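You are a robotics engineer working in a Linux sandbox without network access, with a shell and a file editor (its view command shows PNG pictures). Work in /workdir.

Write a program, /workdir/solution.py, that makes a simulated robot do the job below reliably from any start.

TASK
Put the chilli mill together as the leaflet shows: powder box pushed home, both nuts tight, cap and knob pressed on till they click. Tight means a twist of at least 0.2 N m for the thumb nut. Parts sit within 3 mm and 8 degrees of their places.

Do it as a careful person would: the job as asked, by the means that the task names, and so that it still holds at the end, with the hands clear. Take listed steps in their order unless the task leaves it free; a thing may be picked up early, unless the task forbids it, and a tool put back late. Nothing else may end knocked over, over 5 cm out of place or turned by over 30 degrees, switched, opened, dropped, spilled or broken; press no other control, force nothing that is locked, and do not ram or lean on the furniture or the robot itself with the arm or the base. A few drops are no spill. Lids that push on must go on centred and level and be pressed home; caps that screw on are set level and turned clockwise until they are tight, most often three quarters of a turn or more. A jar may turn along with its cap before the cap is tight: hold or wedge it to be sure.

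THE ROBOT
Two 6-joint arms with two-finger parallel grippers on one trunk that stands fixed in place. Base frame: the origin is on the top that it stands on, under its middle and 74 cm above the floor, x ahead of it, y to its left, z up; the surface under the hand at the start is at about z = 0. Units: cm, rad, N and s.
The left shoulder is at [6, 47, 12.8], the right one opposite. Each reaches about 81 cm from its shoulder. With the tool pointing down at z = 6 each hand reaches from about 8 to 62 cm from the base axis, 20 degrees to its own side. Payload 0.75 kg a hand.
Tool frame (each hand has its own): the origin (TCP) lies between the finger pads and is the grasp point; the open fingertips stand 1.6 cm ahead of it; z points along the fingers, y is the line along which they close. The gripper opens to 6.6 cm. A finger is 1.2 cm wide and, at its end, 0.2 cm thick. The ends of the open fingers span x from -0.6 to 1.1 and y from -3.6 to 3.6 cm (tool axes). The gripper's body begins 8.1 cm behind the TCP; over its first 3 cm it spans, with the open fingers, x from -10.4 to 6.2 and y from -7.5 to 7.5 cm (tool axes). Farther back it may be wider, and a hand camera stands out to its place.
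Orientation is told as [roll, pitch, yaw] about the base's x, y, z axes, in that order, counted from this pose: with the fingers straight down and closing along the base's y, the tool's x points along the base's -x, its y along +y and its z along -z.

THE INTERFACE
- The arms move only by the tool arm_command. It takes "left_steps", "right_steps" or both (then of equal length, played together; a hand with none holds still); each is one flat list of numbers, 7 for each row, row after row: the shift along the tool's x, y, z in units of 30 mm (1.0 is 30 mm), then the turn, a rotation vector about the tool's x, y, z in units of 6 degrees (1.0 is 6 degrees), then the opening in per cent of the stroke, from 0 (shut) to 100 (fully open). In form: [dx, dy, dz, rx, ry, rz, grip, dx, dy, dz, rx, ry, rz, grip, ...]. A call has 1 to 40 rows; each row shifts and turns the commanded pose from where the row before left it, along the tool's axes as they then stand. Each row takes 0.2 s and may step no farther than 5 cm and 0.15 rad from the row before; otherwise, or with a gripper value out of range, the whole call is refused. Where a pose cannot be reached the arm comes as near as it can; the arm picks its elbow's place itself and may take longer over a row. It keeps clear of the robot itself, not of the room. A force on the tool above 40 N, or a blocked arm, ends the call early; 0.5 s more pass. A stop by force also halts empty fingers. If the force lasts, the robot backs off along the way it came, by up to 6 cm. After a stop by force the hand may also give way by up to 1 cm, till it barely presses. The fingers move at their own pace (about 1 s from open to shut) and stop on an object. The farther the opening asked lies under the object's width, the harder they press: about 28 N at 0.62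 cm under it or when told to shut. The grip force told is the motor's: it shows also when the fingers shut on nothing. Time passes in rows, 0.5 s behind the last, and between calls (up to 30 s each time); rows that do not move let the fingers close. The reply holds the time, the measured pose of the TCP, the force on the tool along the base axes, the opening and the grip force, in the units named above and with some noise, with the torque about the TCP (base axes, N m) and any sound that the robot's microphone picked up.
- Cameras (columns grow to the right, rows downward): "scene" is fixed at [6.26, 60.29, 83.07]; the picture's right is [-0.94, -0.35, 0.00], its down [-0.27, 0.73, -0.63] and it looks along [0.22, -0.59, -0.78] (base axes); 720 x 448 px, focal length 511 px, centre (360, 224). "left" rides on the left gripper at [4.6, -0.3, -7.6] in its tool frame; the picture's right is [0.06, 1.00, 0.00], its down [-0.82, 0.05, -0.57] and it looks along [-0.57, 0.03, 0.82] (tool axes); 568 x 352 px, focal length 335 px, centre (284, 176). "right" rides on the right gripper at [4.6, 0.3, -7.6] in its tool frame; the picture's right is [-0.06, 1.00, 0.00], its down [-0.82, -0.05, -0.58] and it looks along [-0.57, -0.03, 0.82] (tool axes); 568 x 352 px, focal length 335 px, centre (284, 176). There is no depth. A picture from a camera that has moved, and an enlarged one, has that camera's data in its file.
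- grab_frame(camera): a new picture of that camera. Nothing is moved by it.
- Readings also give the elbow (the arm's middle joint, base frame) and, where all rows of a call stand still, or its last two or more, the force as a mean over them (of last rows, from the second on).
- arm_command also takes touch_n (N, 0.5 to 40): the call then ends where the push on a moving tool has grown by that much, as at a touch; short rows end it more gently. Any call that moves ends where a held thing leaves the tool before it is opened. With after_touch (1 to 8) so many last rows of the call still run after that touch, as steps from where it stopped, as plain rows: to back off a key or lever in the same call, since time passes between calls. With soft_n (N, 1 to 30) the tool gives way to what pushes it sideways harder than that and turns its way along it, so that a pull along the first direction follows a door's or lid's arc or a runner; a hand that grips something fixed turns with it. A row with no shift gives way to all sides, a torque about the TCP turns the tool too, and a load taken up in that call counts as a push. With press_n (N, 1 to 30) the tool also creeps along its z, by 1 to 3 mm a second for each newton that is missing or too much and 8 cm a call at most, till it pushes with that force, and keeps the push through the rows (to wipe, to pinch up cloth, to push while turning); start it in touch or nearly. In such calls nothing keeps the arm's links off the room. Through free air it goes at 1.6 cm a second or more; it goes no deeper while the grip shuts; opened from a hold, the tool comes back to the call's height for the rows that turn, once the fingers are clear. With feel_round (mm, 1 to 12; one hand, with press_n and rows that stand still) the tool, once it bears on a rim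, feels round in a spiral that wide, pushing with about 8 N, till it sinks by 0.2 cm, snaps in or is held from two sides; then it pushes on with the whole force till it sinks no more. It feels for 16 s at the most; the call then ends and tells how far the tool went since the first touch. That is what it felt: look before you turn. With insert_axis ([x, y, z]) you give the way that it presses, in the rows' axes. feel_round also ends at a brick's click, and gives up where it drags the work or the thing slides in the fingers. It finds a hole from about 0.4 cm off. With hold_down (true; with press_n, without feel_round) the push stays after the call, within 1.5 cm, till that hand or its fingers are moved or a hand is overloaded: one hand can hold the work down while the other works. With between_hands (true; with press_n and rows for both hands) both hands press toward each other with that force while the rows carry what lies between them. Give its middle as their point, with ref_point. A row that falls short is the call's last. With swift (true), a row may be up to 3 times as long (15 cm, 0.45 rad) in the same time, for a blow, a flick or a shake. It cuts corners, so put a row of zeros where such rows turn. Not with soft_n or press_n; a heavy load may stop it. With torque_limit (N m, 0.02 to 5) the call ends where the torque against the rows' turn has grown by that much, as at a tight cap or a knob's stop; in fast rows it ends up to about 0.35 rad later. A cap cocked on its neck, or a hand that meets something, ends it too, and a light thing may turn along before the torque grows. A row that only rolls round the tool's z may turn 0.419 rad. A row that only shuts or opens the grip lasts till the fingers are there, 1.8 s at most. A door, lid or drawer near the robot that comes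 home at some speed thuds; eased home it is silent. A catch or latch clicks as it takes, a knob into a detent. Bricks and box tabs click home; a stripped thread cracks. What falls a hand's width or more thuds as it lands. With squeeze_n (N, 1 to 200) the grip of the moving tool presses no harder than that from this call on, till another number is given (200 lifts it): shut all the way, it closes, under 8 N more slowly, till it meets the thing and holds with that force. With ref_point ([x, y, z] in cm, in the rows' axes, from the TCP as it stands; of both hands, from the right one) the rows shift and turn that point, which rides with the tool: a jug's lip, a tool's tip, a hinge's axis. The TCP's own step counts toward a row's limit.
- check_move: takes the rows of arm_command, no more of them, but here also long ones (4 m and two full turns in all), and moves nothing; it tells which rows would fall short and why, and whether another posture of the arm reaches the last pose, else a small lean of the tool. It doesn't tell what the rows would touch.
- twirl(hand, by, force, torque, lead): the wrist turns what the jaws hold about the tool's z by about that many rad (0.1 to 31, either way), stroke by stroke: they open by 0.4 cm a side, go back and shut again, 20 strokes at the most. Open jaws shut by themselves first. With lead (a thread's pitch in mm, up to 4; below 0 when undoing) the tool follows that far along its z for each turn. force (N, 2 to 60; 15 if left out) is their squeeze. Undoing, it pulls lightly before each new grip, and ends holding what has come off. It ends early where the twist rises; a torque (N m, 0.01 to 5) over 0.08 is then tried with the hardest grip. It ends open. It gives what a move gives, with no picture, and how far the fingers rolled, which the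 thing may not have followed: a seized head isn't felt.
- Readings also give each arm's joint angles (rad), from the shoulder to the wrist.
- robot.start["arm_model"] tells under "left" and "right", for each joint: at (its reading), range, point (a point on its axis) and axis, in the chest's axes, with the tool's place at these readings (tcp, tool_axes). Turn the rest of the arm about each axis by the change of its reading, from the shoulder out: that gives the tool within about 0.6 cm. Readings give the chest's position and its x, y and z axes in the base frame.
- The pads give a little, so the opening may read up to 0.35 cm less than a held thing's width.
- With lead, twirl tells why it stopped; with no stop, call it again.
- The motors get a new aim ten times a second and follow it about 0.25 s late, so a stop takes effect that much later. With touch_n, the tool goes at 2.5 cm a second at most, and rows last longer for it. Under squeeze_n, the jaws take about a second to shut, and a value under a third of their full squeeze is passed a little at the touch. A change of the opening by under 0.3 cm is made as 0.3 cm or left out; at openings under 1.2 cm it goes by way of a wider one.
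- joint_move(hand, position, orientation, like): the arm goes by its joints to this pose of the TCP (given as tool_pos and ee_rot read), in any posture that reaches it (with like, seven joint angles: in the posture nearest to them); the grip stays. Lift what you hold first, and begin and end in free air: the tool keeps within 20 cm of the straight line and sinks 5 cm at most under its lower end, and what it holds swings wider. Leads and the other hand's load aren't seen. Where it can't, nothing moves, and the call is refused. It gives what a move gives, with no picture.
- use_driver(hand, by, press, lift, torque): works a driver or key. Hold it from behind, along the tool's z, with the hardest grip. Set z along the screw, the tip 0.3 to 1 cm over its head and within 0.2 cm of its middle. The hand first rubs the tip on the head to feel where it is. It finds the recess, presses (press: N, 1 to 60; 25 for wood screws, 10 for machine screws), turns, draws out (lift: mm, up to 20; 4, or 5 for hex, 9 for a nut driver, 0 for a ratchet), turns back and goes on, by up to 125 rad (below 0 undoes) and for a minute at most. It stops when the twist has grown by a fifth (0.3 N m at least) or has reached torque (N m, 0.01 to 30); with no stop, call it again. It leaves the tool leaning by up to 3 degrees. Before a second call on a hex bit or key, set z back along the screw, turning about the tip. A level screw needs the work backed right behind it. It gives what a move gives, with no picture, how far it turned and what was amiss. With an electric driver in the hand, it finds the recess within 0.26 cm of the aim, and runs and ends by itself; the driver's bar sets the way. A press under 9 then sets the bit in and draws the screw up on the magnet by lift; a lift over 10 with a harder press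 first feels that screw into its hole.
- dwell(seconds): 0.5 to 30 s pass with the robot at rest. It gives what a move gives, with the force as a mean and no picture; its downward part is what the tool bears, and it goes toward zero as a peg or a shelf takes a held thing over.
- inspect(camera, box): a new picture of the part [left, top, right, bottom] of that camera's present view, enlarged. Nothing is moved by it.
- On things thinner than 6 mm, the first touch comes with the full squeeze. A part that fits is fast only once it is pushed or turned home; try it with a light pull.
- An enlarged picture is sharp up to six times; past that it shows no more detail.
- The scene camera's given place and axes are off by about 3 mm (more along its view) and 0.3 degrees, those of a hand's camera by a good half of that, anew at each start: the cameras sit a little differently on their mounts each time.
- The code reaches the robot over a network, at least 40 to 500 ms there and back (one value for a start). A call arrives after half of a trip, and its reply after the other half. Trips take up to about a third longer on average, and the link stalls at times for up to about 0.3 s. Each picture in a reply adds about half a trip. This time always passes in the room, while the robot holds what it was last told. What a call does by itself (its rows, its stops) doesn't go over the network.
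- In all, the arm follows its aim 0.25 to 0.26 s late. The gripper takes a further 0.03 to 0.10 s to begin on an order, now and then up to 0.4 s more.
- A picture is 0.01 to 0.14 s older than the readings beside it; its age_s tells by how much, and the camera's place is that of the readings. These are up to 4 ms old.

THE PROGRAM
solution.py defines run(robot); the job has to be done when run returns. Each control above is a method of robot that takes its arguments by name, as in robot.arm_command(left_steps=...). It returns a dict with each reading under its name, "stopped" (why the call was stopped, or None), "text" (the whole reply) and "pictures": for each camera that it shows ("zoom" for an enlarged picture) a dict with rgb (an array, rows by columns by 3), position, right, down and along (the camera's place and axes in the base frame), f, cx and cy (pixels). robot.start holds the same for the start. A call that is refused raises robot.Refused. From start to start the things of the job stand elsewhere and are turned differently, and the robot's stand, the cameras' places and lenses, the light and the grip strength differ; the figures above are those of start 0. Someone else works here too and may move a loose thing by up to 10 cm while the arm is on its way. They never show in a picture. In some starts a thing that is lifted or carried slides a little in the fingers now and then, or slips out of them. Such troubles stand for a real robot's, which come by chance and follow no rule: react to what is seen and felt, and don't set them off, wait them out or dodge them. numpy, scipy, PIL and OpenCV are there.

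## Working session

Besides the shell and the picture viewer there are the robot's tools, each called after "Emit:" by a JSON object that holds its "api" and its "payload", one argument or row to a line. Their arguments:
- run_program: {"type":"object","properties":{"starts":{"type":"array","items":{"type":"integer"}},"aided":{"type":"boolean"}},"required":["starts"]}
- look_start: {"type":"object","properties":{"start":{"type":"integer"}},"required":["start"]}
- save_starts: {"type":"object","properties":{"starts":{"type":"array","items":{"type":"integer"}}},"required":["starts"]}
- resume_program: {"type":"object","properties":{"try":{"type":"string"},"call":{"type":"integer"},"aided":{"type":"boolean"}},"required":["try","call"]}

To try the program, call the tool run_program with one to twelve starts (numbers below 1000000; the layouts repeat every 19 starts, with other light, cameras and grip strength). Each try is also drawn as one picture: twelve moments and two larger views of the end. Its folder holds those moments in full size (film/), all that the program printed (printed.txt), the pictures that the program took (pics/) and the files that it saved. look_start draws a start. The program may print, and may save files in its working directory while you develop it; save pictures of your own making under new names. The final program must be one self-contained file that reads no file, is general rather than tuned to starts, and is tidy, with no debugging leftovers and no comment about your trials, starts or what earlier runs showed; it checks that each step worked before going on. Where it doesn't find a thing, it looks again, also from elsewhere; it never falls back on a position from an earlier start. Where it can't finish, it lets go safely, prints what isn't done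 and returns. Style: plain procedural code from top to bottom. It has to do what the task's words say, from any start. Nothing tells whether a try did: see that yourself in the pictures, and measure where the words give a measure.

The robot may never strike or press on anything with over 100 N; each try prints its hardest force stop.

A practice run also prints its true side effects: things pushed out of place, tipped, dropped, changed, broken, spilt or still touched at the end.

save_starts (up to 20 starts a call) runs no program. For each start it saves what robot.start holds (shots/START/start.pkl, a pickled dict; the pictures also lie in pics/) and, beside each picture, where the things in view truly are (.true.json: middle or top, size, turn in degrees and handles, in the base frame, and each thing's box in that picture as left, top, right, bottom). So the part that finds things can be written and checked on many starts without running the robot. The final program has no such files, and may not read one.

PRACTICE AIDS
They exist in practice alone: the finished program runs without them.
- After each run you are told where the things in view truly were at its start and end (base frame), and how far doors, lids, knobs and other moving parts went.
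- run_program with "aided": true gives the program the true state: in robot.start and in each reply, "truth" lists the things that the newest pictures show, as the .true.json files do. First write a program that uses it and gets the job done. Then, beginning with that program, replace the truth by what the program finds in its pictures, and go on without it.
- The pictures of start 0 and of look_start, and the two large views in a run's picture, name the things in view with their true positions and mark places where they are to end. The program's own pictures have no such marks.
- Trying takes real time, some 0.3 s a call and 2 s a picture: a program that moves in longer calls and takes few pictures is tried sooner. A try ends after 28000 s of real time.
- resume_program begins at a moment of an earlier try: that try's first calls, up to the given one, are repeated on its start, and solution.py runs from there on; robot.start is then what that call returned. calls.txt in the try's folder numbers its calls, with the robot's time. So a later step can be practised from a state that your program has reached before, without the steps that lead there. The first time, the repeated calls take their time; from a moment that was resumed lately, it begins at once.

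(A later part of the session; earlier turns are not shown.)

```bash
cd /workdir && cat src/70_taking.py && cat dev/b2.py && cat dev/b1.py && cat dev/z2.py
```

```text
# ---------------------------------------------------------------- taking parts

ALL_ROUND = np.arange(16) * np.pi / 8
ACROSS = (0.0, np.pi)                       # facing along the posts, square to the view of the hand that watches
BESIDE_POSTS = (-2.3, -1.57, -0.85, 0.85, 1.57, 2.3)      # the facings at which a leaning hand clears them
PAD = frame((-0.2, 0, 0))                   # the pads' middle lies a little to the side of the TCP


def upright_grips(height, yaws=ALL_ROUND):
    return [hand_pose((0, 0, height), yaw) @ PAD for yaw in yaws]


# For each part: the hand that fits it, the tool's possible poses on it, its width there, the ways that the tool
# may face at the mill, and the height over its seat at which it is brought in.
PARTS = {
    "box": {"hand": "left", "grips": [hand_pose((-1.9 * np.cos(yaw), -3.7, 3.0), yaw) for yaw in ACROSS], "width": 1.0},
    "spindle": {"hand": "left", "grips": upright_grips(9.6, ALL_ROUND[::4]), "width": 0.9, "facings": ACROSS, "over": 4.2},
    "ring": {"hand": "left", "grips": [hand_pose((0, 0, 2.6), yaw, 0.7) @ frame((-0.1, 0, -0.1)) for yaw in ALL_ROUND],
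             "width": 4.2, "facings": (np.pi / 2,), "over": 13.3},
    "hopper": {"hand": "left", "width": 0.25, "facings": (0.0,), "over": 12.3,
               "grips": [frame(yaw=yaw) @ frame((0, -4.15, 4.8), turn([0.27, 0, 0]) @ FINGERS_DOWN) @ PAD
                         for yaw in ALL_ROUND]},
    "bar": {"hand": "right", "grips": upright_grips(1.1, ACROSS), "width": 2.4, "facings": ACROSS, "over": 6.7},
    "nut": {"hand": "right", "grips": [hand_pose((0, 0, 1.9), yaw) for yaw in ALL_ROUND], "width": 2.6,
            "facings": ACROSS, "over": 2.8},
    "spacer": {"hand": "right", "grips": upright_grips(1.9), "width": 1.9, "facings": ACROSS, "over": 6.0},
    "crank": {"hand": "right", "grips": upright_grips(2.2, ACROSS), "width": 2.0, "facings": ACROSS, "over": 4.0},
    "cap": {"hand": "right", "grips": upright_grips(2.05), "width": 1.8, "facings": ACROSS, "over": 2.5},
    "knob": {"hand": "right", "grips": upright_grips(3.2), "width": 2.65, "facings": ACROSS, "over": 4.0},
}


def along(pose, distance):
    return pose @ frame((0, 0, distance))


def held_pose(hand):
    return tool(hand) @ state["arms"][hand]["held"]["pose"]


def tool_for(hand, pose):
    """Where the tool has to be for the held part to have this pose."""
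    return pose @ inverse(state["arms"][hand]["held"]["pose"])


def strain(hand, poses):
    """How awkward it is for the arm to take up these poses."""
    cost = 0.0
    for pose in poses:
        joints = posture(hand, pose)
        if joints is None:
            return np.inf
        cost += max(0, stretch(hand, pose) - 54) ** 2 / 10 + 0.3 * joints[3] ** 2 + 0.1 * joints[5] ** 2
    return cost


def neighbours(hand, name, view, pose):
    """Points on what stands round a part: the mill, the tray's rim, the empty stand and other loose parts in the view."""
    points = [surface(built(), mill_place()), surface(SHAPES["tray"], state["things"][hand + " tray"])]
    points[1][:, 2] = np.where(points[1][:, 2] > points[1][:, 2].mean(), TRAY_RIM, 0.0)
    if name == "spindle" and upright(pose):
        state["things"]["stand"] = pose
    elif "stand" in state["things"]:
        points.append(surface(SHAPES["stand"][:1], state["things"]["stand"]))
    loose = {kind_of(part) for part in SEATS if part not in state["fitted"] and part != name
             and PARTS[kind_of(part)]["hand"] == hand}
    for kind in sorted(loose):
        near = spot(view, kind, lambda spots: np.abs(np.linalg.norm((spots - pose[:3, 3])[:, :2], axis=1) - 9) < 7)
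        if near is not None:
            points.append(surface(SHAPES[sought_as(kind, near)], near))
    return np.vstack(points)


def crowding(pose, opening, points):
    """How badly the hand at this pose comes too near the points."""
    points = carry(inverse(pose), points)
    gap = min(np.maximum(solid["corners"].min(0) - points, points - solid["corners"].max(0)).max(1).min()
              for solid in hand_shape(opening))
    return 10 * max(0, 1.0 - gap) ** 2


def seat_of(name):
    """A part's place in the mill's frame. The knob's follows the crank, which droops a little."""
    if name == "knob" and "crank" in state["fitted"]:
        return frame(carry(state["fitted"]["crank"], (PIN_X, 0, 2.7)) - 2.0 * UP)
    return SEATS[name]


def seats_for(name, grip, facings):
    """The turns of the part's seat at which the tool, in this grip, faces one of these ways."""
    return [frame(seat_of(name)[:3, 3], yaw=yaw - facing(grip)) for yaw in facings] if facings else [seat_of(name)]


def awkwardness(hand, pose, width, points, failed):
    """The cost of gripping at this pose of the tool: for the arm, for what stands near, and if the like has failed."""
    return (strain(hand, [pose, shifted(pose, 3 * UP)]) + crowding(pose, width + 1.6, points)
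            + crowding(along(pose, -3.5), STROKE, points)
            + sum(4.0 for tried in failed if np.linalg.norm(twist_between(tried, pose)[3:]) < 0.6))


def best_grip(hand, name, pose, points, failed):
    """The grip and the turn of the seat that suit the arm best, both where the part lies and at the mill, and their cost."""
    part, choices = PARTS[kind_of(name)], []
    for grip in grips_for(kind_of(name), pose):
        here = awkwardness(hand, pose @ grip, part["width"], points, failed)
        for seat in seats_for(name, grip, part.get("facings") if upright(pose) else BESIDE_POSTS):
            there = mill_place() @ seat @ grip
            choices.append((here + strain(hand, [there, shifted(there, part.get("over", 2) * UP)]), grip, seat, here))
    cost, grip, seat, here = min(choices, key=lambda choice: choice[0])
    return grip, seat, here if cost < np.inf else cost


def seen_at(view, kind, guess, shift, height, tilt=None):
    """The part's pose if the view shows it near the guess, else None."""
    found = fit_thing(view, kind, guess, shift, height, tilt)
    return found["pose"] if rating(view, kind, found) > least_rating(kind, guess, True) else None


def holds(hand, width):
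    return -0.4 < state["arms"][hand]["width"] - width < 0.25


def grasp(hand, name, pose, grip, width):
    """Close in on a part by sight and shut the fingers on it where it is that wide; tells whether it is in the hand."""
    kind, opening = kind_of(name), width + 1.6
    travel(hand, within_reach(hand, along(pose @ grip, -7)), HIGH - 4, opening=STROKE)
    pose = seen_at(look(hand), kind, pose, 0.6, 0.3)
    if pose is None:
        return None
    slide(hand, within_reach(hand, along(pose @ grip, -3.5)))
    pose = seen_at(look(hand), kind, pose, 0.25, 0.25)
    if pose is None:
        return None
    set_fingers(hand, opening)
    short = creep(hand, pose @ grip, way=(pose @ grip)[:3, 2], gaps=(2.2, 1.3, 0.6, 0.25, 0.0), beyond=0.2)
    if short < (0.4 if upright(pose) and kind != "bar" else 0.9):       # by what lies low, the fingertips may meet the tray
        set_fingers(hand, 0, squeeze_n=200)
    if holds(hand, width):
        grip = along(grip, -short) if short > 0.3 else grip
        state["arms"][hand]["held"] = {"name": name, "pose": inverse(grip), "width": width, "from": pose}
        slide(hand, within_reach(hand, shifted(tool(hand), 3.5 * UP)), step=0.9)
        if holds(hand, width):
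            return True
    let_go(hand, opening, -5 * tool(hand)[:3, 2])
    return False


def glint_on_hub(view, pose):
    """How much lighter than the rest the lightest part of the crank's hub is: much, where the pin is taken for it."""
    x, y = np.meshgrid(*[np.linspace(-0.7, 0.7, 12)] * 2)
    lightness = sample(view["tones"], project(view, carry(pose, np.dstack([x, y, 0 * x + 1.55]))))[..., 0]
    return np.percentile(lightness, 92) - np.percentile(lightness, 40)


def study_crank(hand, rough):
    """The crank's pose by a closer look, or None: it may lie aslant, and from afar its two ends look alike."""
    centre = np.array([PIN_X / 2, 0, 0.7])
    middle = carry(rough, centre)
    lookout(hand, *middle[:2])
    view, best, pose = look(hand, middle, 3.0), 1.0, None
    for half_turn in (0, np.pi):
        for cant in (0.0, -0.4, 0.4):
            guess = frame(middle, yaw=yaw_of(rough) + half_turn) @ frame(axes=turn([cant, 0, 0])) @ frame(-centre)
            found = fit_thing(view, "crank", guess, 0.6, 0.7)
            merit = rating(view, "crank", found) - glint_on_hub(view, found["pose"])
            if merit > best:
                best, pose = merit, found["pose"]
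    return pose


def settled(kind, roll):
    """The roll nearest to this one at which the part rests."""
    return min([0.0, *TUMBLES.get(kind, ())], key=lambda rest: abs(wrap(rest - roll)))


def roll_of(kind, pose):
    return settled(kind, np.arctan2(pose[2, 1], pose[2, 2]))


def moves_for(kind, pose):
    """The ways to lay a part better: a grip, the part's width in it, the roll at which it is let go, and a cost.

    A fallen part is set up by a hand that leans one way to take it and the other way to let it go, or is only shifted."""
    if upright(pose):
        return [(frame((PIN_X, 0, 0)) @ grip, 0.7, 0.0, 3 * abs(grip[1, 1])) for grip in upright_grips(3.05, ALL_ROUND[::2])]
    roll = roll_of(kind, pose)
    pinches, wide, long = TUMBLES[kind][roll]
    side, level, tips, moves = np.sign(roll), frame(axes=turn([-roll, 0, 0])), PAD @ frame((0, 0, -1.0)), []
    righted = roll - side * min(abs(roll) - 0.05, 1.42 if wide else 0.9)
    if wide:
        for lean, let_go_at, cost in ((0.8, righted, 0), (-0.58, righted, 0), (0.3, roll, 3), (-0.3, roll, 3), (0, roll, 4)):
            leaning = level @ hand_pose((0, 0, 0), np.pi / 2 * (side if lean >= 0 else -side), lean) @ tips
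            moves += [(pinch @ leaning, wide, let_go_at, cost) for pinch in pinches]
    if long:
        pinch = frame((0, SHAPES[kind][0]["profile"][-1, 0], long / 2)) if wide else pinches[0]      # over the bore
        moves += [(pinch @ level @ hand_pose((0, 0, 0), yaw) @ tips, long, roll if wide else righted, 3.5) for yaw in ACROSS]
    return moves


def grips_for(kind, pose):
    """The grips that take a part on from this pose: to its seat if it stands, else to stand."""
    if upright(pose):
        return PARTS[kind]["grips"]
    return [grip for grip, _, let_go_at, _ in moves_for(kind, pose) if let_go_at != roll_of(kind, pose)]


def bare_places(hand, view, size):
    """Places on the tray where the view shows nothing round a thing of this size, or least; each with the share not bare."""
    bare = cv2.blur(painted(view, PAINTS["tray"]).astype(np.float32), (5, 5)) > 0.8
    x, y = np.meshgrid(*[np.linspace(-half, half, int(3 * half)) for half in size[:2] / 2 + 1.8])
    ground, tray, places = np.dstack([x, y, 0 * x + TRAY_FLOOR]).reshape(-1, 3), state["things"][hand + " tray"], []
    for x, y in np.mgrid[-10:11:2, -12:13:2].reshape(2, -1).T:
        for yaw in ALL_ROUND[::2]:
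            if np.all(np.abs(carry(frame((x, y, 0), yaw=yaw), ground)[:, :2]) < (13, 14.5)):
                place = frame((*carry(tray, (x, y, 0))[:2], 0), yaw=yaw_of(tray) + yaw)
                pixels = project(view, carry(place, ground))
                column, row = pixels[in_sight(view, pixels)].astype(int).T
                places.append((1 - bare[row, column].sum() / len(ground), place))
    mixed = [places[index] for index in np.random.default_rng(0).permutation(len(places))]
    return sorted(mixed, key=lambda place: place[0])[:100]


def lay_better(hand, name, view, pose, points, failed):
    """Move a part that lies badly to a bare place: a fallen one so that it stands, the crank so that its hub is free."""
    kind = kind_of(name)
    grip, width, roll, _ = min(moves_for(kind, pose),
                               key=lambda move: awkwardness(hand, pose @ move[0], move[1], points, failed) + move[3])
    if posture(hand, pose @ grip) is None:
        raise Trouble("the %s lies out of reach" % name)
    lowered, rest = lying(kind, roll), lying(kind, settled(kind, roll))
    next_grips = grips_for(kind, rest)
    next_grips = next_grips[::len(next_grips) // 5 + 1]

    def cost(share, place):
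        away = twist_between(pose @ grip, place @ lowered @ grip)
        return (60 * share + awkwardness(hand, place @ lowered @ grip, width, points, ())
                + min(awkwardness(hand, place @ rest @ then, width, points, ()) for then in next_grips)
                + 0.3 * np.linalg.norm(away[3:]) + 0.03 * np.linalg.norm(away[:3]))

    size = np.ptp(surface(SHAPES[kind], rest), axis=0)
    place = min(bare_places(hand, view, size), key=lambda choice: cost(*choice))[1]
    outcome = grasp(hand, name, pose, grip, width)
    if outcome:
        goal = tool_for(hand, place @ lowered)
        travel(hand, shifted(goal, 1.8 * UP), 9.0 if upright(pose) else HIGH - 4, step=2.2)
        creep(hand, goal, foot(hand), gaps=(1.0, 0.5, 0.0), within=0.5)
        let_go(hand, width + 1.6, -5 * tool(hand)[:3, 2])
    failed[:] = [] if outcome else failed + [pose @ grip] * (outcome is False)
    return outcome


def take(hand, name):
    """Find a part, lay it better if need be, and pick it up; tells its seat, turned to suit the grip."""
    kind, failed, laid = kind_of(name), [], 0
    for attempt in range(12):
        if failed or attempt > laid + 1:
            state["upset"].add(kind)
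        view, pose = search_for(hand, kind)
        points = neighbours(hand, name, view, pose)
        pose = study_crank(hand, pose) if kind == "crank" and upright(pose) else pose
        if pose is None:
            continue
        grip, seat, cost = best_grip(hand, name, pose, points, failed)
        if upright(pose):
            badly = kind == "crank" and (cost > 1.5 + 3 * laid or tilt_of(pose) > 0.2)
        else:
            badly = kind != "spindle" or cost > 3 + 3 * laid
        if badly:
            laid += bool(lay_better(hand, name, view, pose, points, failed))
            continue
        insist(cost < np.inf, "the %s lies out of reach" % name)
        outcome = grasp(hand, name, pose, grip, PARTS[kind]["width"])
        if outcome:
            return seat
        failed += [pose @ grip] * (outcome is False)
    raise Trouble("the %s could not be picked up" % name)


from z2 import *
import time
def stances(kind):
    out=[frame(TRAY_FLOOR*UP)]
    n=12 if kind=='cap' else 6
    for y in np.arange(n)*np.pi/6: out.append(frame(yaw=y)@lying(kind,np.pi/2))
    return out
def study(views,kind,at):
    res=[]
    for st in stances(kind):
        mid=middle_of(kind,st);g=shifted(st,np.r_[at[:2]-mid[:2],-0.2]);sc=[];ps=[]
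        for v in views:
            t=.012 if upright(st) else .04
            f=fit([v],SHAPES[kind],g,spread((.4,.4,.3),(t,t,.001 if upright(st) else .15)))
            sc.append((f['share'],likeness(v,SHAPES[kind],f['pose'])));ps.append(f['pose'])
        res.append((np.array(sc),st,ps))
    return res
if __name__=='__main__':
  out=[]
  for kind in sys.argv[1:]:
    for run,c,yaw,tilt,ns in data('06[45]*',kind):
        V=[lv(run,n) for t,n in ns if t=='side'];t0=time.time()
        res=study(V,kind,c+[.2,-.2,0]);out.append((kind,run,ns[0][1],c,yaw,tilt,res))
        s=np.array([r[0].sum(1).mean() for r in res]);b=s.argmax()
        ax=[np.degrees(np.arctan2(p[1,0],p[0,0])) for p in res[b][2]]
        far=[x for i,x in enumerate(s) if i!=b and (i==0 or b==0 or abs(wrap((i-b)*30,360 if kind=='cap' else 180))>45)]
        ok=(b==0)==(tilt<30) and (b==0 or abs(wrap(np.median(wrap(np.array(ax)-yaw,180)),180))<8)
        print(kind,run[9:],ns[0][1],int(tilt),'tray' if c[2]>1.15 else 'mat ',len(V),'ok ' if ok else 'BAD','%.2f next %.2f'%(s[b],max(far)),res[b][0].sum(1),'' if b==0 else wrap(np.array(ax)-yaw,180).round(),'%.0fs'%(time.time()-t0))
  pickle.dump(out,open('/tmp/b2_%s.pkl'%sys.argv[1],'wb'))
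from z2 import *
import itertools
S=[]
for k in ('cap','spacer'):
    for run,c,yaw,tilt,ns in data('06[45]*',k):
        for n in (ns[0][1],ns[1][1]-1):
            if not os.path.exists('/workdir/runs/%s/v%04d.pkl'%(run,n)): continue
            v=lv(run,n)
            if in_sight(v,project(v,c),12): S.append((k,run,n,c,tilt,v))
def allowed_of(v):
    T=v['truth'];mid=(np.array(T['crank tray']['centre'])+T['burr tray']['centre'])/2
    def ok(p):
        a=p-mid;bad=(a[...,0]>16)&(np.abs(a[...,1])<29)|(np.abs(carry(inverse(v['mill']),p)[...,:2])<(7.5,6.5)).all(-1)|(np.linalg.norm(p[...,:2]-(6,-47),axis=-1)<11)
        return ~bad&(p[...,0]>4)&(p[...,0]<60)&(np.abs(p[...,1])<60)
    return ok
def blobs(view,allowed,count=12,R=1.2,q=25,sig=.3,inner=.4):
    h,w=view['covered'].shape
    pixels=np.mgrid[4:w-4:2,4:h-4:2].reshape(2,-1).T.astype(float)
    spots=on_level(view,pixels,1.2);keep=allowed(spots)&in_sight(view,pixels,8);spots,pixels=spots[keep],pixels[keep]
    scale=view['f']/np.linalg.norm(spots-view['camera'][:3,3],axis=1)
    soft=cv2.GaussianBlur(view['tones']-view['white'].astype(np.float32),(0,0),sig*np.median(scale)*.6)
    ang=np.arange(12)*np.pi/6;ring=np.c_[np.cos(ang),np.sin(ang)]
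    def at(r): 
        P=pixels[:,None]+r*scale[:,None,None]*ring
        return np.concatenate([sample(soft,P[i:i+30000]) for i in range(0,len(P),30000)])
    mid=at(inner);out=at(R)
    core=mid.mean(1)
    score=np.percentile(core[:,None,0]-out[...,0],q,axis=1)
    score*=(np.abs(core[:,1])<.14)&(np.abs(core[:,2]+.03)<.2)
    best=[]
    for i in np.argsort(-score)[:3000]:
        if len(best)<count and all(np.linalg.norm(spots[i]-b[1])>2 for b in best): best.append((score[i],spots[i]))
    return best
def evaluate(fn,verbose=False):
    ranks=[]
    for k,run,n,c,tilt,v in S:
        B=fn(v,allowed_of(v));o=np.array(v['truth']['domed cap' if k=='spacer' else 'white spacer']['centre'])
        B=[b for b in B if np.linalg.norm((b[1]-o)[:2])>1.8 or np.linalg.norm((b[1]-c)[:2])<1.5]
        r=next((i for i,b in enumerate(B) if np.linalg.norm((b[1]-c)[:2])<1.6),99);ranks.append(r)
        if verbose and r>1: print(k,run[9:],n,tilt,'tray' if c[2]>1.15 else 'mat',r,'%.3f'%B[r][0] if r<99 else '',np.array([b[0] for b in B[:6]]))
    r=np.array(ranks);return len(r),[(r<=x).mean().round(2) for x in (0,1,3,6,11)]
if __name__=='__main__':
    for R,q,inner in itertools.product((1.1,1.3),(10,25),(.3,.5)):
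        print(R,q,inner,evaluate(lambda v,a:blobs(v,a,R=R,q=q,inner=inner)))
    evaluate(blobs,True)
from src import *
import ast,re,os
def data(pat,kind):
    out=[]
    for d in sorted(glob.glob('/workdir/runs/'+pat)):
        for l in open(d+'/log.txt'):
            m=re.search(r'DATA (\w+) (\[.*?\]) (\S+) (\S+) (\[.*\])',l)
            if m and m[1]==kind: out.append((os.path.basename(d),np.array(ast.literal_eval(m[2])),float(m[3]),float(m[4]),ast.literal_eval(m[5])))
    return out
def crop(v,c,s=190,w=2.4):
    p=project(v,c);r=int(w*v['f']/np.linalg.norm(v['camera'][:3,3]-c))
    im=cv2.getRectSubPix(np.ascontiguousarray(v['rgb'][...,::-1]),(2*r,2*r),tuple(map(float,p)))
    return cv2.resize(im,(s,s),interpolation=cv2.INTER_CUBIC)[::-1,::-1]
if __name__=='__main__':
    rows=[]
    D=[x for k in sys.argv[2].split(',') for x in data(sys.argv[1],k)]
    if len(sys.argv)>3: D=[x for x in D if eval(sys.argv[3],dict(c=x[1],tilt=x[3]))]
    for run,c,yaw,tilt,ns in D[:12]:
        ims=[crop(lv(run,n),c) for _,n in ns];ims+=[0*ims[0]]*(6-len(ims))
        r=np.hstack(ims).copy();cv2.putText(r,'%s %d t%d'%(run[9:],ns[0][1],tilt),(3,14),0,.5,(0,0,255),1);rows.append(r)
    cv2.imwrite('/workdir/pics/a.png',np.vstack(rows));print(len(D))
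```

```bash
cd /workdir && cat src/20_shapes.py src/30_vision.py
```

```text
# ---------------------------------------------------------------- the parts, in cm, each in its own frame

# Tints: the least step in lightness, redness and yellowness that a material makes against plain ground.
STEEL = (0, 0, 0)
RED = (0, 0.5, 0)
BRASS = (0, 0, 0.4)
WOOD = (0, 0.2, 0)
BLACK = (-0.4, 0, 0)
CREAM = (0.3, 0, 0)


def block(low, high, tint, weight=1.0, foot=True):
    corners = np.array([low, high], float)
    return {"corners": corners, "place": np.eye(4), "middle": corners.mean(0), "tint": tint, "weight": weight, "foot": foot}


def lathe(profile, rims, tint, at=(0, 0), weight=1.0, smooth=False):
    """A turned solid: (radius, height) points up its outside and down its inside; `rims` are the sharp ones."""
    profile = np.array(profile, float)
    solid = {"profile": profile, "rims": list(rims), "place": frame((*at, 0)), "middle": profile[:, 1].mean() * UP,
             "tint": tint, "weight": weight}
    if smooth:
        outside = profile[:profile[:, 1].argmax() + 1]
        length = np.r_[0, np.cumsum(np.linalg.norm(np.diff(outside, axis=0), axis=1))]
        solid["curve"] = CubicSpline(length, outside)(np.linspace(0, length[-1], 400))
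    return solid


def circle(radius, height, at=(0, 0), weight=1.0):
    return lathe([(radius, height)], [0], STEEL, at, weight)


def placed(shape, pose):
    return [dict(solid, place=pose @ solid["place"]) for solid in shape]


POST_X, POST_TOP, PLATE_TOP, FACE_Y, PIN_X = 5.6, 13.85, 8.6, -5.5, 7.0
TRAY_FLOOR, TRAY_RIM = 0.4, 1.4

SHAPES = {
    "mill": [block((-7.5, -6.5, 0.4), (7.5, 6.5, 1.6), RED, 0.15),
             block((-6.6, -5.5, 1.6), (6.6, 5.5, 7.8), WOOD, 0.4),
             block((-6.9, -5.8, 7.8), (6.9, 5.8, PLATE_TOP), RED),
             circle(2.15, PLATE_TOP + 0.01)]
            + [lathe([(0.65, PLATE_TOP), (0.65, POST_TOP), (0.28, POST_TOP), (0.28, 15.7), (0, 15.7)], [0, 1], STEEL, (x, 0))
               for x in (-POST_X, POST_X)],
    "tray": [block((-14, -15.5, 0.0), (14, 15.5, 1.2), CREAM)],
    "box": [block((-3.6, -3.6, 0), (3.6, 5.8, 0.4), WOOD, 0.0),
            block((-3.6, -3.6, 0), (-3.2, 5.8, 3.5), WOOD),
            block((3.2, -3.6, 0), (3.6, 5.8, 3.5), WOOD),
            block((-3.6, 5.4, 0), (3.6, 5.8, 3.5), WOOD),
            block((-3.6, -3.6, 0), (3.6, -3.15, 3.5), WOOD, 0.3),
            block((-4.2, -4.2, 0), (4.2, -3.55, 3.97), (-0.3, 0.2, 0)),
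            *placed([lathe([(0.48, 0), (0.48, 0.8), (0.89, 0.9), (0.89, 1.75), (0.7, 1.95), (0, 1.95)], [3, 4], BRASS)],
                    frame((0, -4.2, 2.05), turn([np.pi / 2, 0, 0])))],
    "spindle": [lathe([(0.4, 0), (0.4, 1.6)], [], STEEL, weight=0.0),
                lathe([(0, 1.6), (1.42, 1.6), (1.3, 2.3), (0.62, 3.7), (0, 3.7)], [1], BLACK),
                lathe([(0.45, 3.7), (0.45, 10.4), (0, 10.4)], [0, 1], STEEL),
                block((-0.31, -0.31, 10.4), (0.31, 0.31, 12.0), STEEL),
                lathe([(0.29, 12.0), (0.29, 13.3), (0.2, 13.4), (0, 13.4)], [1], STEEL)],
    "ring": [lathe([(2.1, 0), (2.1, 2.1), (1.57, 2.1), (1.6, 0)], [0, 1, 2, 3], BLACK)],
    "hopper": [lathe([(2.5, 0), (2.5, 1.2), (2.95, 1.8), (3.46, 2.4), (3.81, 3.2), (4.05, 4.0), (4.25, 4.8), (4.05, 4.8),
                      (3.6, 3.2), (3.2, 2.4), (2.2, 1.3), (2.2, 0)], [0, 6, 7], BRASS)],
    "bar": [block((-6.7, -1.2, 0), (6.7, 1.2, 0.7), RED), circle(0.49, 0.71)]
           + [circle(0.35, 0.71, (x, 0)) for x in (-POST_X, POST_X)],
    "nut": [lathe([(0.7, 0), (0.7, 0.4), (1.3, 0.4), (1.3, 1.35), (1.25, 1.4), (0.32, 1.4), (0.32, 0)], [2, 3, 5], BRASS)],
    "spacer": [lathe([(0.95, 0), (0.95, 1.95), (0.5, 1.95)], [0, 1], STEEL),
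               lathe([(0.5, 1.95), (0.5, 0), (0, 0)], [0], BLACK)],
    "crank": [block((-1.1, -1, 0), (1.1, 1, 1.55), BLACK),
              block((1.1, -1, 0.1), (8.0, 1, 0.68), BLACK),
              block((-0.34, -0.34, 1.55), (0.34, 0.34, 1.56), BLACK, 0.6),
              lathe([(0.35, 0.68), (0.35, 2.62), (0.27, 2.7), (0, 2.7)], [1], STEEL, (PIN_X, 0))],
    "cap": [lathe([(0.9, 0), (0.9, 0.7), (0.9, 1.3), (0.8, 1.7), (0.5, 1.9), (0, 2.0)], [0], STEEL, smooth=True),
            lathe([(0.31, 0.1), (0.42, 0), (0.9, 0)], [], STEEL, weight=0.0),
            lathe([(0, 0.1), (0.31, 0.1)], [1], BLACK, weight=2.0)],
    "knob": [lathe([(0.93, 0), (0.85, 0.5), (0.91, 1), (1.07, 1.5), (1.25, 2), (1.34, 2.5), (1.23, 3), (0.85, 3.37),
                    (0, 3.5)], [0], WOOD, smooth=True)],
}
SHAPES["stand"] = [block((-2.5, -2.5, -0.4), (2.5, 2.5, 1.6), WOOD)] + SHAPES["spindle"]
SHAPES["burr"] = SHAPES["spindle"][1:2]

# How a part may lie after a fall: its roll about its own x, and for each such roll the places to pinch it and its widths
# there, along that x and across it, where the fingers can take it so.
TUMBLES = {
    "spindle": {1.67: ([frame((0, 0, z)) for z in (7.5, 5.2, 9.7)], 0.9, None)},
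    "ring": {np.pi / 2: ([frame((0, 0, 1.05))], 4.2, 2.1)},
    "hopper": {1.22: ([frame((4.0 * side, 0, 4.1), turn([0, 0.27 * side, 0])) for side in (-1, 1)], 0.25, None)},
    "bar": {np.pi / 2: ([frame((0, 0.2, 0.35))], None, 0.7)},
    "nut": {np.pi / 2: ([frame((0, 0, 0.9))], 2.6, 1.4), np.pi: ([frame((0, 0, 0.6))], 2.6, None)},
    "spacer": {np.pi / 2: ([frame((0, 0, 1.0))], 1.9, 1.95)},
    "crank": {np.pi / 2: ([frame((PIN_X, 0, 1.8))], 0.7, None), -np.pi / 2: ([frame((PIN_X, 0, 1.8))], 0.7, None),
              np.pi: ([frame((0, 0, 0.6))], None, 2.0)},
    "cap": {np.pi / 2: ([frame((0, 0, 0.9))], 1.8, 2.0)},
    "knob": {1.41: ([frame((0, 0, 2.4))], 2.65, 3.5)},
}

# Paints: bounds on lightness, redness and yellowness, counted from the tray's, and the share of a part that has them.
RED_PAINT = ((-9, 0.45, -0.2), (9, 9, 0.3), 0.4)
BRASS_PAINT = ((-9, 0.05, 0.45), (9, 0.8, 9), 0.5)
WOOD_PAINT = ((-9, 0.12, 0.08), (9, 0.45, 0.45), 0.6)
PAINTS = {
    "mill": RED_PAINT, "bar": RED_PAINT, "hopper": BRASS_PAINT, "nut": BRASS_PAINT,
    "box": WOOD_PAINT, "stand": WOOD_PAINT, "knob": WOOD_PAINT,
    "tray": ((-0.6, -0.1, -0.1), (0.6, 0.1, 0.1), 0.5),
    "spindle": ((-9, -0.14, -0.2), (9, 0.14, 0.12), 0.4),
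    "burr": ((-9, -0.14, -0.2), (-0.3, 0.14, 0.12), 0.5),
    "ring": ((-1.4, -0.14, -0.2), (-0.3, 0.08, 0.03), 0.6),
    "spacer": ((-0.45, -0.1, -0.08), (0.6, 0.08, 0.08), 0.5),
    "crank": ((-9, -0.14, -0.2), (-0.65, 0.12, 0.1), 0.6),
    "cap": ((-0.2, -0.18, -0.3), (9, 0.03, -0.055), 0.07),
}

# Where each part belongs, in the mill's frame: its front is -y and the crank points to the back.
SEATS = {
    "box": frame((0, FACE_Y + 3.6, 1.6)),
    "spindle": frame((0, 0, 6.2)),
    "ring": frame((0, 0, 7.8)),
    "hopper": frame((0, 0, PLATE_TOP)),
    "bar": frame((0, 0, POST_TOP)),
    "first nut": frame((-POST_X, 0, POST_TOP + 0.7)),
    "second nut": frame((POST_X, 0, POST_TOP + 0.7)),
    "spacer": frame((0, 0, POST_TOP + 0.7)),
    "crank": frame((0, 0, 16.6), yaw=np.pi / 2),
    "cap": frame((0, 0, 18.15)),
    "knob": frame((0, PIN_X, 17.3)),
}


# ---------------------------------------------------------------- fitting shapes to pictures

def sharpness(rgb):
    """How steep the picture's boldest edges are, as a share of what a sharp camera shows."""
    grey = rgb.astype(np.float32).mean(2)
    fine, coarse = (np.hypot(cv2.Sobel(soft, -1, 1, 0), cv2.Sobel(soft, -1, 0, 1))
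                    for soft in (cv2.GaussianBlur(grey, (0, 0), sigma) for sigma in (0.6, 2.0)))
    bold = coarse >= np.percentile(coarse, 99)
    return np.clip(np.median(cv2.dilate(fine, np.ones((3, 3)))[bold] / (coarse[bold] + 1e-6)) / 2.55, 0.7, 1.0)


def make_view(picture, camera):
    """A picture prepared for fitting; `camera` is its true pose as far as it is known."""
    rgb = cv2.GaussianBlur(picture["rgb"].astype(np.float32), (0, 0), 0.8)
    log = np.log(rgb + 14.0)
    red, green, blue = log[..., 0], log[..., 1], log[..., 2]
    tones = np.dstack([(red + green + blue) / 3, 1.3 * (red - green), green - blue])
    grain = np.median(np.abs(tones[2:] - tones[:-2]).reshape(-1, 3), axis=0)
    return {"rgb": picture["rgb"], "tones": tones, "camera": camera, "f": picture["f"],
            "centre": np.array([picture["cx"], picture["cy"]]),
            "scale": (0.012 + 2.0 * grain).astype(np.float32), "sharpness": sharpness(picture["rgb"]),
            "covered": np.zeros(rgb.shape[:2], np.uint8), "maps": {}}


def project(view, points):
    seen = carry(inverse(view["camera"]), points)
    return view["centre"] + view["f"] * seen[..., :2] / np.maximum(seen[..., 2:], 0.5)


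def rays(view, pixels):
    flat = (np.asarray(pixels, float) - view["centre"]) / view["f"]
    return unit(np.concatenate([flat, np.ones(flat.shape[:-1] + (1,))], -1) @ view["camera"][:3, :3].T)


def on_level(view, pixels, height):
    eye, ray = view["camera"][:3, 3], rays(view, pixels)
    return eye + ray * (height - eye[2]) / np.minimum(ray[..., 2:], -0.02)


def sample(image, pixels):
    at = (pixels - 0.5).astype(np.float32)
    return cv2.remap(image, at[..., 0], at[..., 1], cv2.INTER_LINEAR, borderMode=cv2.BORDER_REPLICATE)


def in_sight(view, pixels, margin=3):
    height, width = view["covered"].shape
    inside = np.all((pixels > margin) & (pixels < [width - margin, height - margin]), axis=-1)
    at = np.clip(pixels, 0, [width - 1, height - 1]).astype(int)
    return inside & (view["covered"][at[..., 1], at[..., 0]] == 0)


def first_hit(solids, origin, directions):
    """For each ray from `origin`: how far it gets, and the index of the solid that stops it."""
    far = np.full(len(directions), np.inf)
    which = np.full(len(directions), -1)
    with np.errstate(all="ignore"):
        for index, solid in enumerate(solids):
            eye, ways = carry(inverse(solid["place"]), origin), directions @ solid["place"][:3, :3]
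            if "corners" in solid:
                a, b = (solid["corners"][0] - eye) / ways, (solid["corners"][1] - eye) / ways
                enter, leave = np.minimum(a, b).max(1), np.maximum(a, b).min(1)
                reach = np.where((leave > enter) & (enter > 0), enter, np.inf)
            elif len(solid["profile"]) > 1:
                (r0, z0), (r1, z1) = solid["profile"][:-1].T[:, :, None], solid["profile"][1:].T[:, :, None]
                t = (z0 - eye[2]) / ways[:, 2]
                radius = np.hypot(eye[0] + t * ways[:, 0], eye[1] + t * ways[:, 1])
                flat = (z0 == z1) & (t > 0) & (radius > np.minimum(r0, r1)) & (radius < np.maximum(r0, r1))
                reach = np.where(flat, t, np.inf).min(0)
                slope = (r1 - r0) / (z1 - z0)
                here, growth = r0 + slope * (eye[2] - z0), slope * ways[:, 2]
                a = ways[:, 0] ** 2 + ways[:, 1] ** 2 - growth ** 2
                b = ways[:, :2] @ eye[:2] - here * growth
                root = np.sqrt(b * b - a * (eye[:2] @ eye[:2] - here ** 2))
                for t in ((-b - root) / a, (-b + root) / a):
                    z = eye[2] + t * ways[:, 2]
                    wall = (t > 0) & (z > np.minimum(z0, z1)) & (z < np.maximum(z0, z1))
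                    reach = np.minimum(reach, np.where(wall, t, np.inf).min(0))
            else:
                continue
            which = np.where(reach < far, index, which)
            far = np.minimum(far, reach)
    return far, which


def edges_of(solid, eye, step):
    """Points on a solid's sharp edges and on its outline as seen from `eye`, with their tangents."""
    points, tangents = [np.zeros((0, 3))], [np.zeros((0, 3))]
    eye = carry(inverse(solid["place"]), eye)

    def line(a, b):
        count = max(1, int(round(np.linalg.norm(b - a) / step)))
        points.append(a + (np.arange(count)[:, None] + 0.5) / count * (b - a))
        tangents.append(np.tile(unit(b - a), (count, 1)))

    if "corners" in solid:
        corners = solid["corners"]
        for axis in range(3):
            for u, v in ((0, 0), (0, 1), (1, 0), (1, 1)):
                pick = np.roll([0, u, v], axis)
                a = corners[pick, [0, 1, 2]]
                b = a.copy()
                b[axis] = corners[1, axis]
                if solid["foot"] or axis == 2 or pick[2] == 1:
                    line(a, b)
    else:
        for radius, z in solid["profile"][solid["rims"]]:
            angles = np.linspace(0, 2 * np.pi, max(12, int(2 * np.pi * radius / step)), endpoint=False)
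            out = np.stack([np.cos(angles), np.sin(angles), 0 * angles], 1)
            points.append(radius * out + z * UP)
            tangents.append(np.cross(UP, out))
        distance, bearing = np.hypot(eye[0], eye[1]) + 1e-9, np.arctan2(eye[1], eye[0])
        curve = solid.get("curve", solid["profile"])
        low, high = curve[:-1], curve[1:]
        rise = np.maximum(high[:, 1] - low[:, 1], 1e-9)
        cosine = (low[:, 0] + (high[:, 0] - low[:, 0]) / rise * (eye[2] - low[:, 1])) / distance
        shown = (rise > 1e-6) & (np.abs(cosine) < 1)
        for side in (-1, 1):
            angles = bearing + side * np.arccos(cosine[shown])
            out = np.stack([np.cos(angles), np.sin(angles), 0 * angles], 1)
            ends = [end[shown, :1] * out + end[shown, 1:] * UP for end in (low, high)]
            if "curve" in solid:
                way = np.cumsum(np.linalg.norm(np.diff(ends[0], axis=0, prepend=ends[0][:1]), axis=1))
                spaced = np.unique(way // step, return_index=True)[1]
                points.append(ends[0][spaced])
                tangents.append(unit(np.cross(np.cross(np.cross(UP, out), ends[1] - ends[0]), ends[0] - eye))[spaced])
            else:
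                for a, b in zip(*ends):
                    line(a, b)
    return carry(solid["place"], np.vstack(points)), np.vstack(tangents) @ solid["place"][:3, :3].T


def surface(shape, pose):
    return carry(pose, np.vstack([edges_of(solid, eye, 0.6)[0] for solid in shape for eye in ((90, 0, 0), (0, 90, 0))]))


def visible_edges(view, shape, pose, others=(), gap=6.0, framed=True):
    """The shape's edge points that the view should show, some `gap` pixels apart."""
    eye = view["camera"][:3, 3]
    near = carry(inverse(pose), eye)
    points, tangents, weights = [], [], []
    for solid in shape:
        if solid["weight"] > 0:
            p, t = edges_of(solid, near, gap * np.linalg.norm(near - carry(solid["place"], solid["middle"])) / view["f"])
            points.append(p)
            tangents.append(t)
            weights.append(np.full(len(p), solid["weight"]))
    points, tangents, weights = carry(pose, np.vstack(points)), np.vstack(tangents) @ pose[:3, :3].T, np.concatenate(weights)
    pixels = project(view, points)
    along = project(view, points + 0.01 * tangents) - pixels
    distance = np.linalg.norm(points - eye, axis=1)
    weights = weights * np.clip(np.linalg.norm(along, axis=1) * distance / (0.01 * view["f"]), 0, 1)
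    keep = (in_sight(view, pixels) | (not framed)) & ((points - eye) @ view["camera"][:3, 2] > 2.0)
    points, pixels, distance, weights = points[keep], pixels[keep], distance[keep], weights[keep]
    normals = unit(along[keep])[:, ::-1] * [1, -1]
    sides = [rays(view, pixels + side * normals) for side in (-1.2, 1.2)]
    far, which = zip(*[first_hit(shape, near, way @ pose[:3, :3]) for way in sides])
    keep = np.maximum(*far) > distance - 0.15 - 5 * distance / view["f"]
    for other, place in others:
        for way in sides:
            keep &= first_hit(other, carry(inverse(place), eye), way @ place[:3, :3])[0] > distance - 0.3
    tints = np.array([solid["tint"] for solid in shape] + [STEEL], float)
    contrast = tints[which[1]] - tints[which[0]]
    weights = weights * np.where((which[0] == which[1]) & np.isclose(far[0], far[1], atol=0.5), 0.6, 1.0)
    return {"points": points[keep], "pixels": pixels[keep], "normals": normals[keep],
            "weights": weights[keep], "contrast": contrast[keep]}


def pixel_motion(view, points, origin):
    """How each point's pixel moves with a twist about `origin`."""
    axes = view["camera"][:3, :3]
    seen = (points - view["camera"][:3, 3]) @ axes
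    flat, scale = seen[:, :2] / seen[:, 2:], view["f"] / seen[:, 2]
    by_shift = (axes.T[None, :2] - flat[:, :, None] * axes[:, 2]) * scale[:, None, None]
    return np.concatenate([by_shift, np.cross((points - origin)[:, None], by_shift)], 2)


def edge_maps(view, blur):
    """Edge strength for eight directions, and each tone's slope, both widened by `blur` pixels."""
    if blur not in view["maps"]:
        shrink = max(1, blur // 2)
        tones = view["tones"] / view["scale"]
        tones = cv2.resize(tones, None, fx=1 / min(shrink, 2), fy=1 / min(shrink, 2), interpolation=cv2.INTER_AREA)
        gx, gy = cv2.Sobel(tones, -1, 1, 0, scale=0.25), cv2.Sobel(tones, -1, 0, 1, scale=0.25)
        xx, xy, yy = (gx * gx).sum(2), (gx * gy).sum(2), (gy * gy).sum(2)
        free = cv2.resize(view["covered"], xx.shape[::-1], interpolation=cv2.INTER_NEAREST) == 0
        size = (view["covered"].shape[1] // shrink, view["covered"].shape[0] // shrink)
        strength = []
        for angle in np.arange(8) * np.pi / 8:
            c, s = float(np.cos(angle)), float(np.sin(angle))
            power = np.maximum((c * c - 3 * s * s) * xx + 8 * c * s * xy + (s * s - 3 * c * c) * yy, 0)
            layer = cv2.resize(free * power / (power + 6), size, interpolation=cv2.INTER_AREA)
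            layer = cv2.GaussianBlur(layer, (0, 0), 0.6 * blur / shrink)
            strength.append((layer - cv2.GaussianBlur(layer, (0, 0), 2.5 * blur / shrink + 2)) * (0.8 + 0.4 * blur))
        soft = cv2.GaussianBlur(cv2.resize(view["tones"], size, interpolation=cv2.INTER_AREA), (0, 0), 0.7 * blur / shrink)
        slopes = [cv2.Sobel(soft, -1, dx, 1 - dx, scale=0.3 * blur / shrink) for dx in (1, 0)]
        view["maps"][blur] = (np.array(strength), slopes, shrink)
    return view["maps"][blur]


def match(view, edges, pixels, blur):
    """How well the edges fit the picture if they lie at `pixels` (one row per trial)."""
    strength, slopes, shrink = edge_maps(view, blur)
    column = np.clip((pixels[..., 0] / shrink).astype(int), 0, strength.shape[2] - 1)
    row = np.clip((pixels[..., 1] / shrink).astype(int), 0, strength.shape[1] - 1)
    normals = edges["normals"]
    direction = np.round(np.arctan2(normals[:, 1], normals[:, 0]) * 8 / np.pi).astype(int) % 8
    score = np.minimum(strength[direction, row, column], 1.0)
    for tone in range(3):
        told = np.flatnonzero(edges["contrast"][:, tone])
        at = row[:, told], column[:, told], tone
        step = slopes[0][at] * normals[told, 0] + slopes[1][at] * normals[told, 1]
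        score[:, told] += np.clip(step / edges["contrast"][told, tone], -0.5, 1.0)
    return np.where(in_sight(view, pixels), score, 0.15) @ edges["weights"] / (edges["weights"].sum() + 1e-9)


def search(views, shape, pose, doubt, others):
    """The best pose within the doubt, by drawing ever narrower clouds of trials."""
    random = np.random.default_rng(0)
    guess, cloud, precision = pose, doubt, np.linalg.inv(doubt)
    for stage in range(9):
        if stage % 3 == 0:
            shown = [(view, visible_edges(view, shape, pose, others(view), gap=9.0)) for view in views]
            shown = [(view, {key: value[::len(value) // 220 + 1] for key, value in edges.items()}, pose)
                     for view, edges in shown if len(edges["points"]) >= 8]
        twists = random.normal(size=(2500 if stage == 0 else 700, 6)) @ np.linalg.cholesky(cloud).T * 1.2
        away = twists + twist_between(guess, pose)
        score, widest = -0.006 * np.einsum("ni,ij,nj->n", away, precision, away), 0.0
        for view, edges, then in shown:
            points = carry(pose @ inverse(then), edges["points"])
            motion = pixel_motion(view, points, pose[:3, 3])
            sway = np.sqrt(np.einsum("nij,jk,nik->", motion, cloud, motion) / len(motion))
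            moved = pose[:3, 3] + twists[:, None, :3] + (points - pose[:3, 3]) @ turn(twists[:, 3:]).transpose(0, 2, 1)
            score += match(view, edges, project(view, moved), 8 if sway > 22 else 4 if sway > 7 else 2) / len(shown)
            widest = max(widest, sway)
        if widest < 1.2:
            break
        best = twists[np.argsort(-score)[:20]]
        share = np.linspace(2, 0.2, 20)[:, None] / 22
        mean = (share * best).sum(0)
        cloud = 0.9 * (best - mean).T @ (share * (best - mean)) + 0.08 * cloud
        pose = twisted(pose, mean)
    return pose


def snap(view, edges, reach):
    """For each edge point: how far along its normal the picture's edge lies, and how clear it is."""
    offsets = np.arange(-reach - 1.5, reach + 1.6, 0.5)
    normals = edges["normals"]
    lines = edges["pixels"][:, None] + offsets[:, None] * normals[:, None]
    across = normals[:, None, ::-1] * [1, -1]
    profile = sum(sample(view["tones"], lines + side * across) for side in (-2.0, 0.0, 2.0)) / 3
    step = (profile[:, 4:] - profile[:, :-4]) / view["scale"]
    size = np.linalg.norm(step, axis=2)
    offsets = offsets[2:-2]
    agrees = np.einsum("nkt,nt->nk", step, unit(edges["contrast"])) / (size + 1e-6)
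    clear = size ** 2 / (size ** 2 + 5.0) * np.where(agrees < -0.3, 0.3, 1.0)
    peak = (size[:, 1:-1] >= size[:, 2:]) & (size[:, 1:-1] > size[:, :-2])
    merit = peak * (clear * (1 + 0.1 * np.log1p(size)) * np.exp(-0.8 * (offsets / reach) ** 2))[:, 1:-1]
    each, best = np.arange(len(size)), merit.argmax(1) + 1
    a, b, c = size[each, best - 1], size[each, best], size[each, best + 1]
    return offsets[best] + 0.25 * (a - c) / np.minimum(a - 2 * b + c, -1e-6), clear[each, best] * (merit.max(1) > 0)


def fit(views, shape, guess, doubt, others=lambda view: ()):
    """Fit a shape's pose to the edges in the views; tells the pose, its doubt and the share of edges found."""
    pose = search(views, shape, guess, doubt, others)
    precision = np.linalg.inv(doubt)
    for reach in (5, 4, 3, 2, 2):
        rows, misses, clear, weights = [], [], [], []
        for view in views:
            edges = visible_edges(view, shape, pose, others(view))
            if len(edges["points"]):
                miss, seen = snap(view, edges, reach)
                rows.append(np.einsum("ni,nij->nj", edges["normals"], pixel_motion(view, edges["points"], pose[:3, 3])))
                misses.append(miss)
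                clear.append(seen / view["sharpness"])
                weights.append(edges["weights"])
        if sum(len(miss) for miss in misses) < 8:
            return {"pose": guess, "doubt": doubt, "share": 0.0, "count": 0}
        rows, misses, clear, weights = (np.concatenate(each) for each in (rows, misses, clear, weights))
        twist = np.zeros(6)
        for _ in range(4):
            trust = weights * clear / (1 + ((misses - rows @ twist) / (0.3 * reach)) ** 2) ** 2
            normal = rows.T @ (trust[:, None] * rows) + precision
            twist = np.linalg.solve(normal, rows.T @ (trust * misses) - precision @ twist_between(guess, pose))
        pose = twisted(pose, twist)
    found = weights * clear * (np.abs(misses - rows @ twist) < 1.0)
    return {"pose": pose, "doubt": np.linalg.inv(normal), "share": found.sum() / weights.sum(), "count": found.sum()}


def painted(view, paint):
    """The pixels whose tones, counted from the tray's, lie within the paint's bounds."""
    tones = view["tones"] - view["white"]
    return np.all((tones > paint[0]) & (tones < paint[1]), axis=2) & (view["covered"] == 0)


def scan(view, shape, paint, stance, yaws, allowed, count):
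    """The likeliest poses of a shape, turned from its stance by one of the yaws, wherever it is allowed."""
    outline = carry(stance, np.vstack([edges_of(solid, 30 * np.ones(3), 0.5)[0] for solid in shape]))
    middle, size = (outline.min(0) + outline.max(0)) / 2, np.ptp(outline[:, :2], axis=0).min()
    across = size * view["f"] / (view["camera"][2, 3] - middle[2])
    blur = 8 if across > 75 else 4 if across > 26 else 2
    height, width = view["covered"].shape
    pixels = np.mgrid[4:width:blur, 4:height:blur].reshape(2, -1).T
    share = cv2.blur(painted(view, paint).astype(np.float32), (int(across) + 1,) * 2)[pixels[:, 1], pixels[:, 0]]
    spots = on_level(view, pixels, middle[2])
    keep = allowed(spots) & (share > 0.3 * paint[2])
    spots, cells = spots[keep], (pixels[keep] // 120) @ [1, 10]
    trials = []
    for cell in np.unique(cells):
        here = spots[cells == cell]
        centre = np.median(here, axis=0)
        for yaw in yaws:
            pose = frame(centre, yaw=yaw) @ frame(-middle) @ stance
            edges = visible_edges(view, shape, pose, gap=blur + 2.0, framed=False)
            edges = {key: value[::len(edges["points"]) // 90 + 1] for key, value in edges.items()}
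            score = match(view, edges, project(view, edges["points"] + (here - centre)[:, None]), blur)
            trials += [(score[at], here[at], yaw, shifted(pose, here[at] - centre)) for at in np.argsort(-score)[:30]]
    best = []
    for trial in sorted(trials, key=lambda trial: -trial[0]):
        if len(best) < count and all(np.linalg.norm(trial[1] - kept[1]) > size / 2 or abs(wrap(trial[2] - kept[2])) > 0.6
                                     for kept in best):
            best.append(trial)
    return [trial[3] for trial in best]


def paint_share(view, shape, paint, pose):
    """How much of the shape's face in the view has its paint, as a share of what it should."""
    outline = visible_edges(view, shape, pose, framed=False)["pixels"]
    if not len(outline):
        return 0.0
    pixels = np.stack(np.meshgrid(*np.linspace(outline.min(0), outline.max(0), 32).T), -1).reshape(-1, 2)
    pixels = pixels[in_sight(view, pixels)]
    inside = first_hit(shape, carry(inverse(pose), view["camera"][:3, 3]), rays(view, pixels) @ pose[:3, :3])[1] >= 0
    column, row = pixels[inside].astype(int).T
    return min(1.0, (painted(view, paint)[row, column].sum() + 1) / (paint[2] * inside.sum() + 1))


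def bare_round(view, middles):
    """For each place of a small thing, the share of the ground round it that is of one tone."""
    ring = np.array([radius * heading(angle + radius) for radius in (1.4, 1.8, 2.2) for angle in np.arange(16) * np.pi / 8])
    pixels = project(view, middles[:, None] + ring)
    at = np.clip(pixels, 0, np.array(view["covered"].shape[::-1]) - 1).astype(int)
    tones = view["tones"][at[..., 1], at[..., 0]]
    alike = np.all(np.abs(tones - np.median(tones, axis=1, keepdims=True)) < (0.6, 0.06, 0.06), axis=2)
    return (alike & in_sight(view, pixels)).mean(1)


def likeness(view, shape, pose, others=()):
    edges = visible_edges(view, shape, pose, others, gap=3.0, framed=False)
    return match(view, edges, edges["pixels"][None], 2)[0] if len(edges["points"]) else 0.0
```

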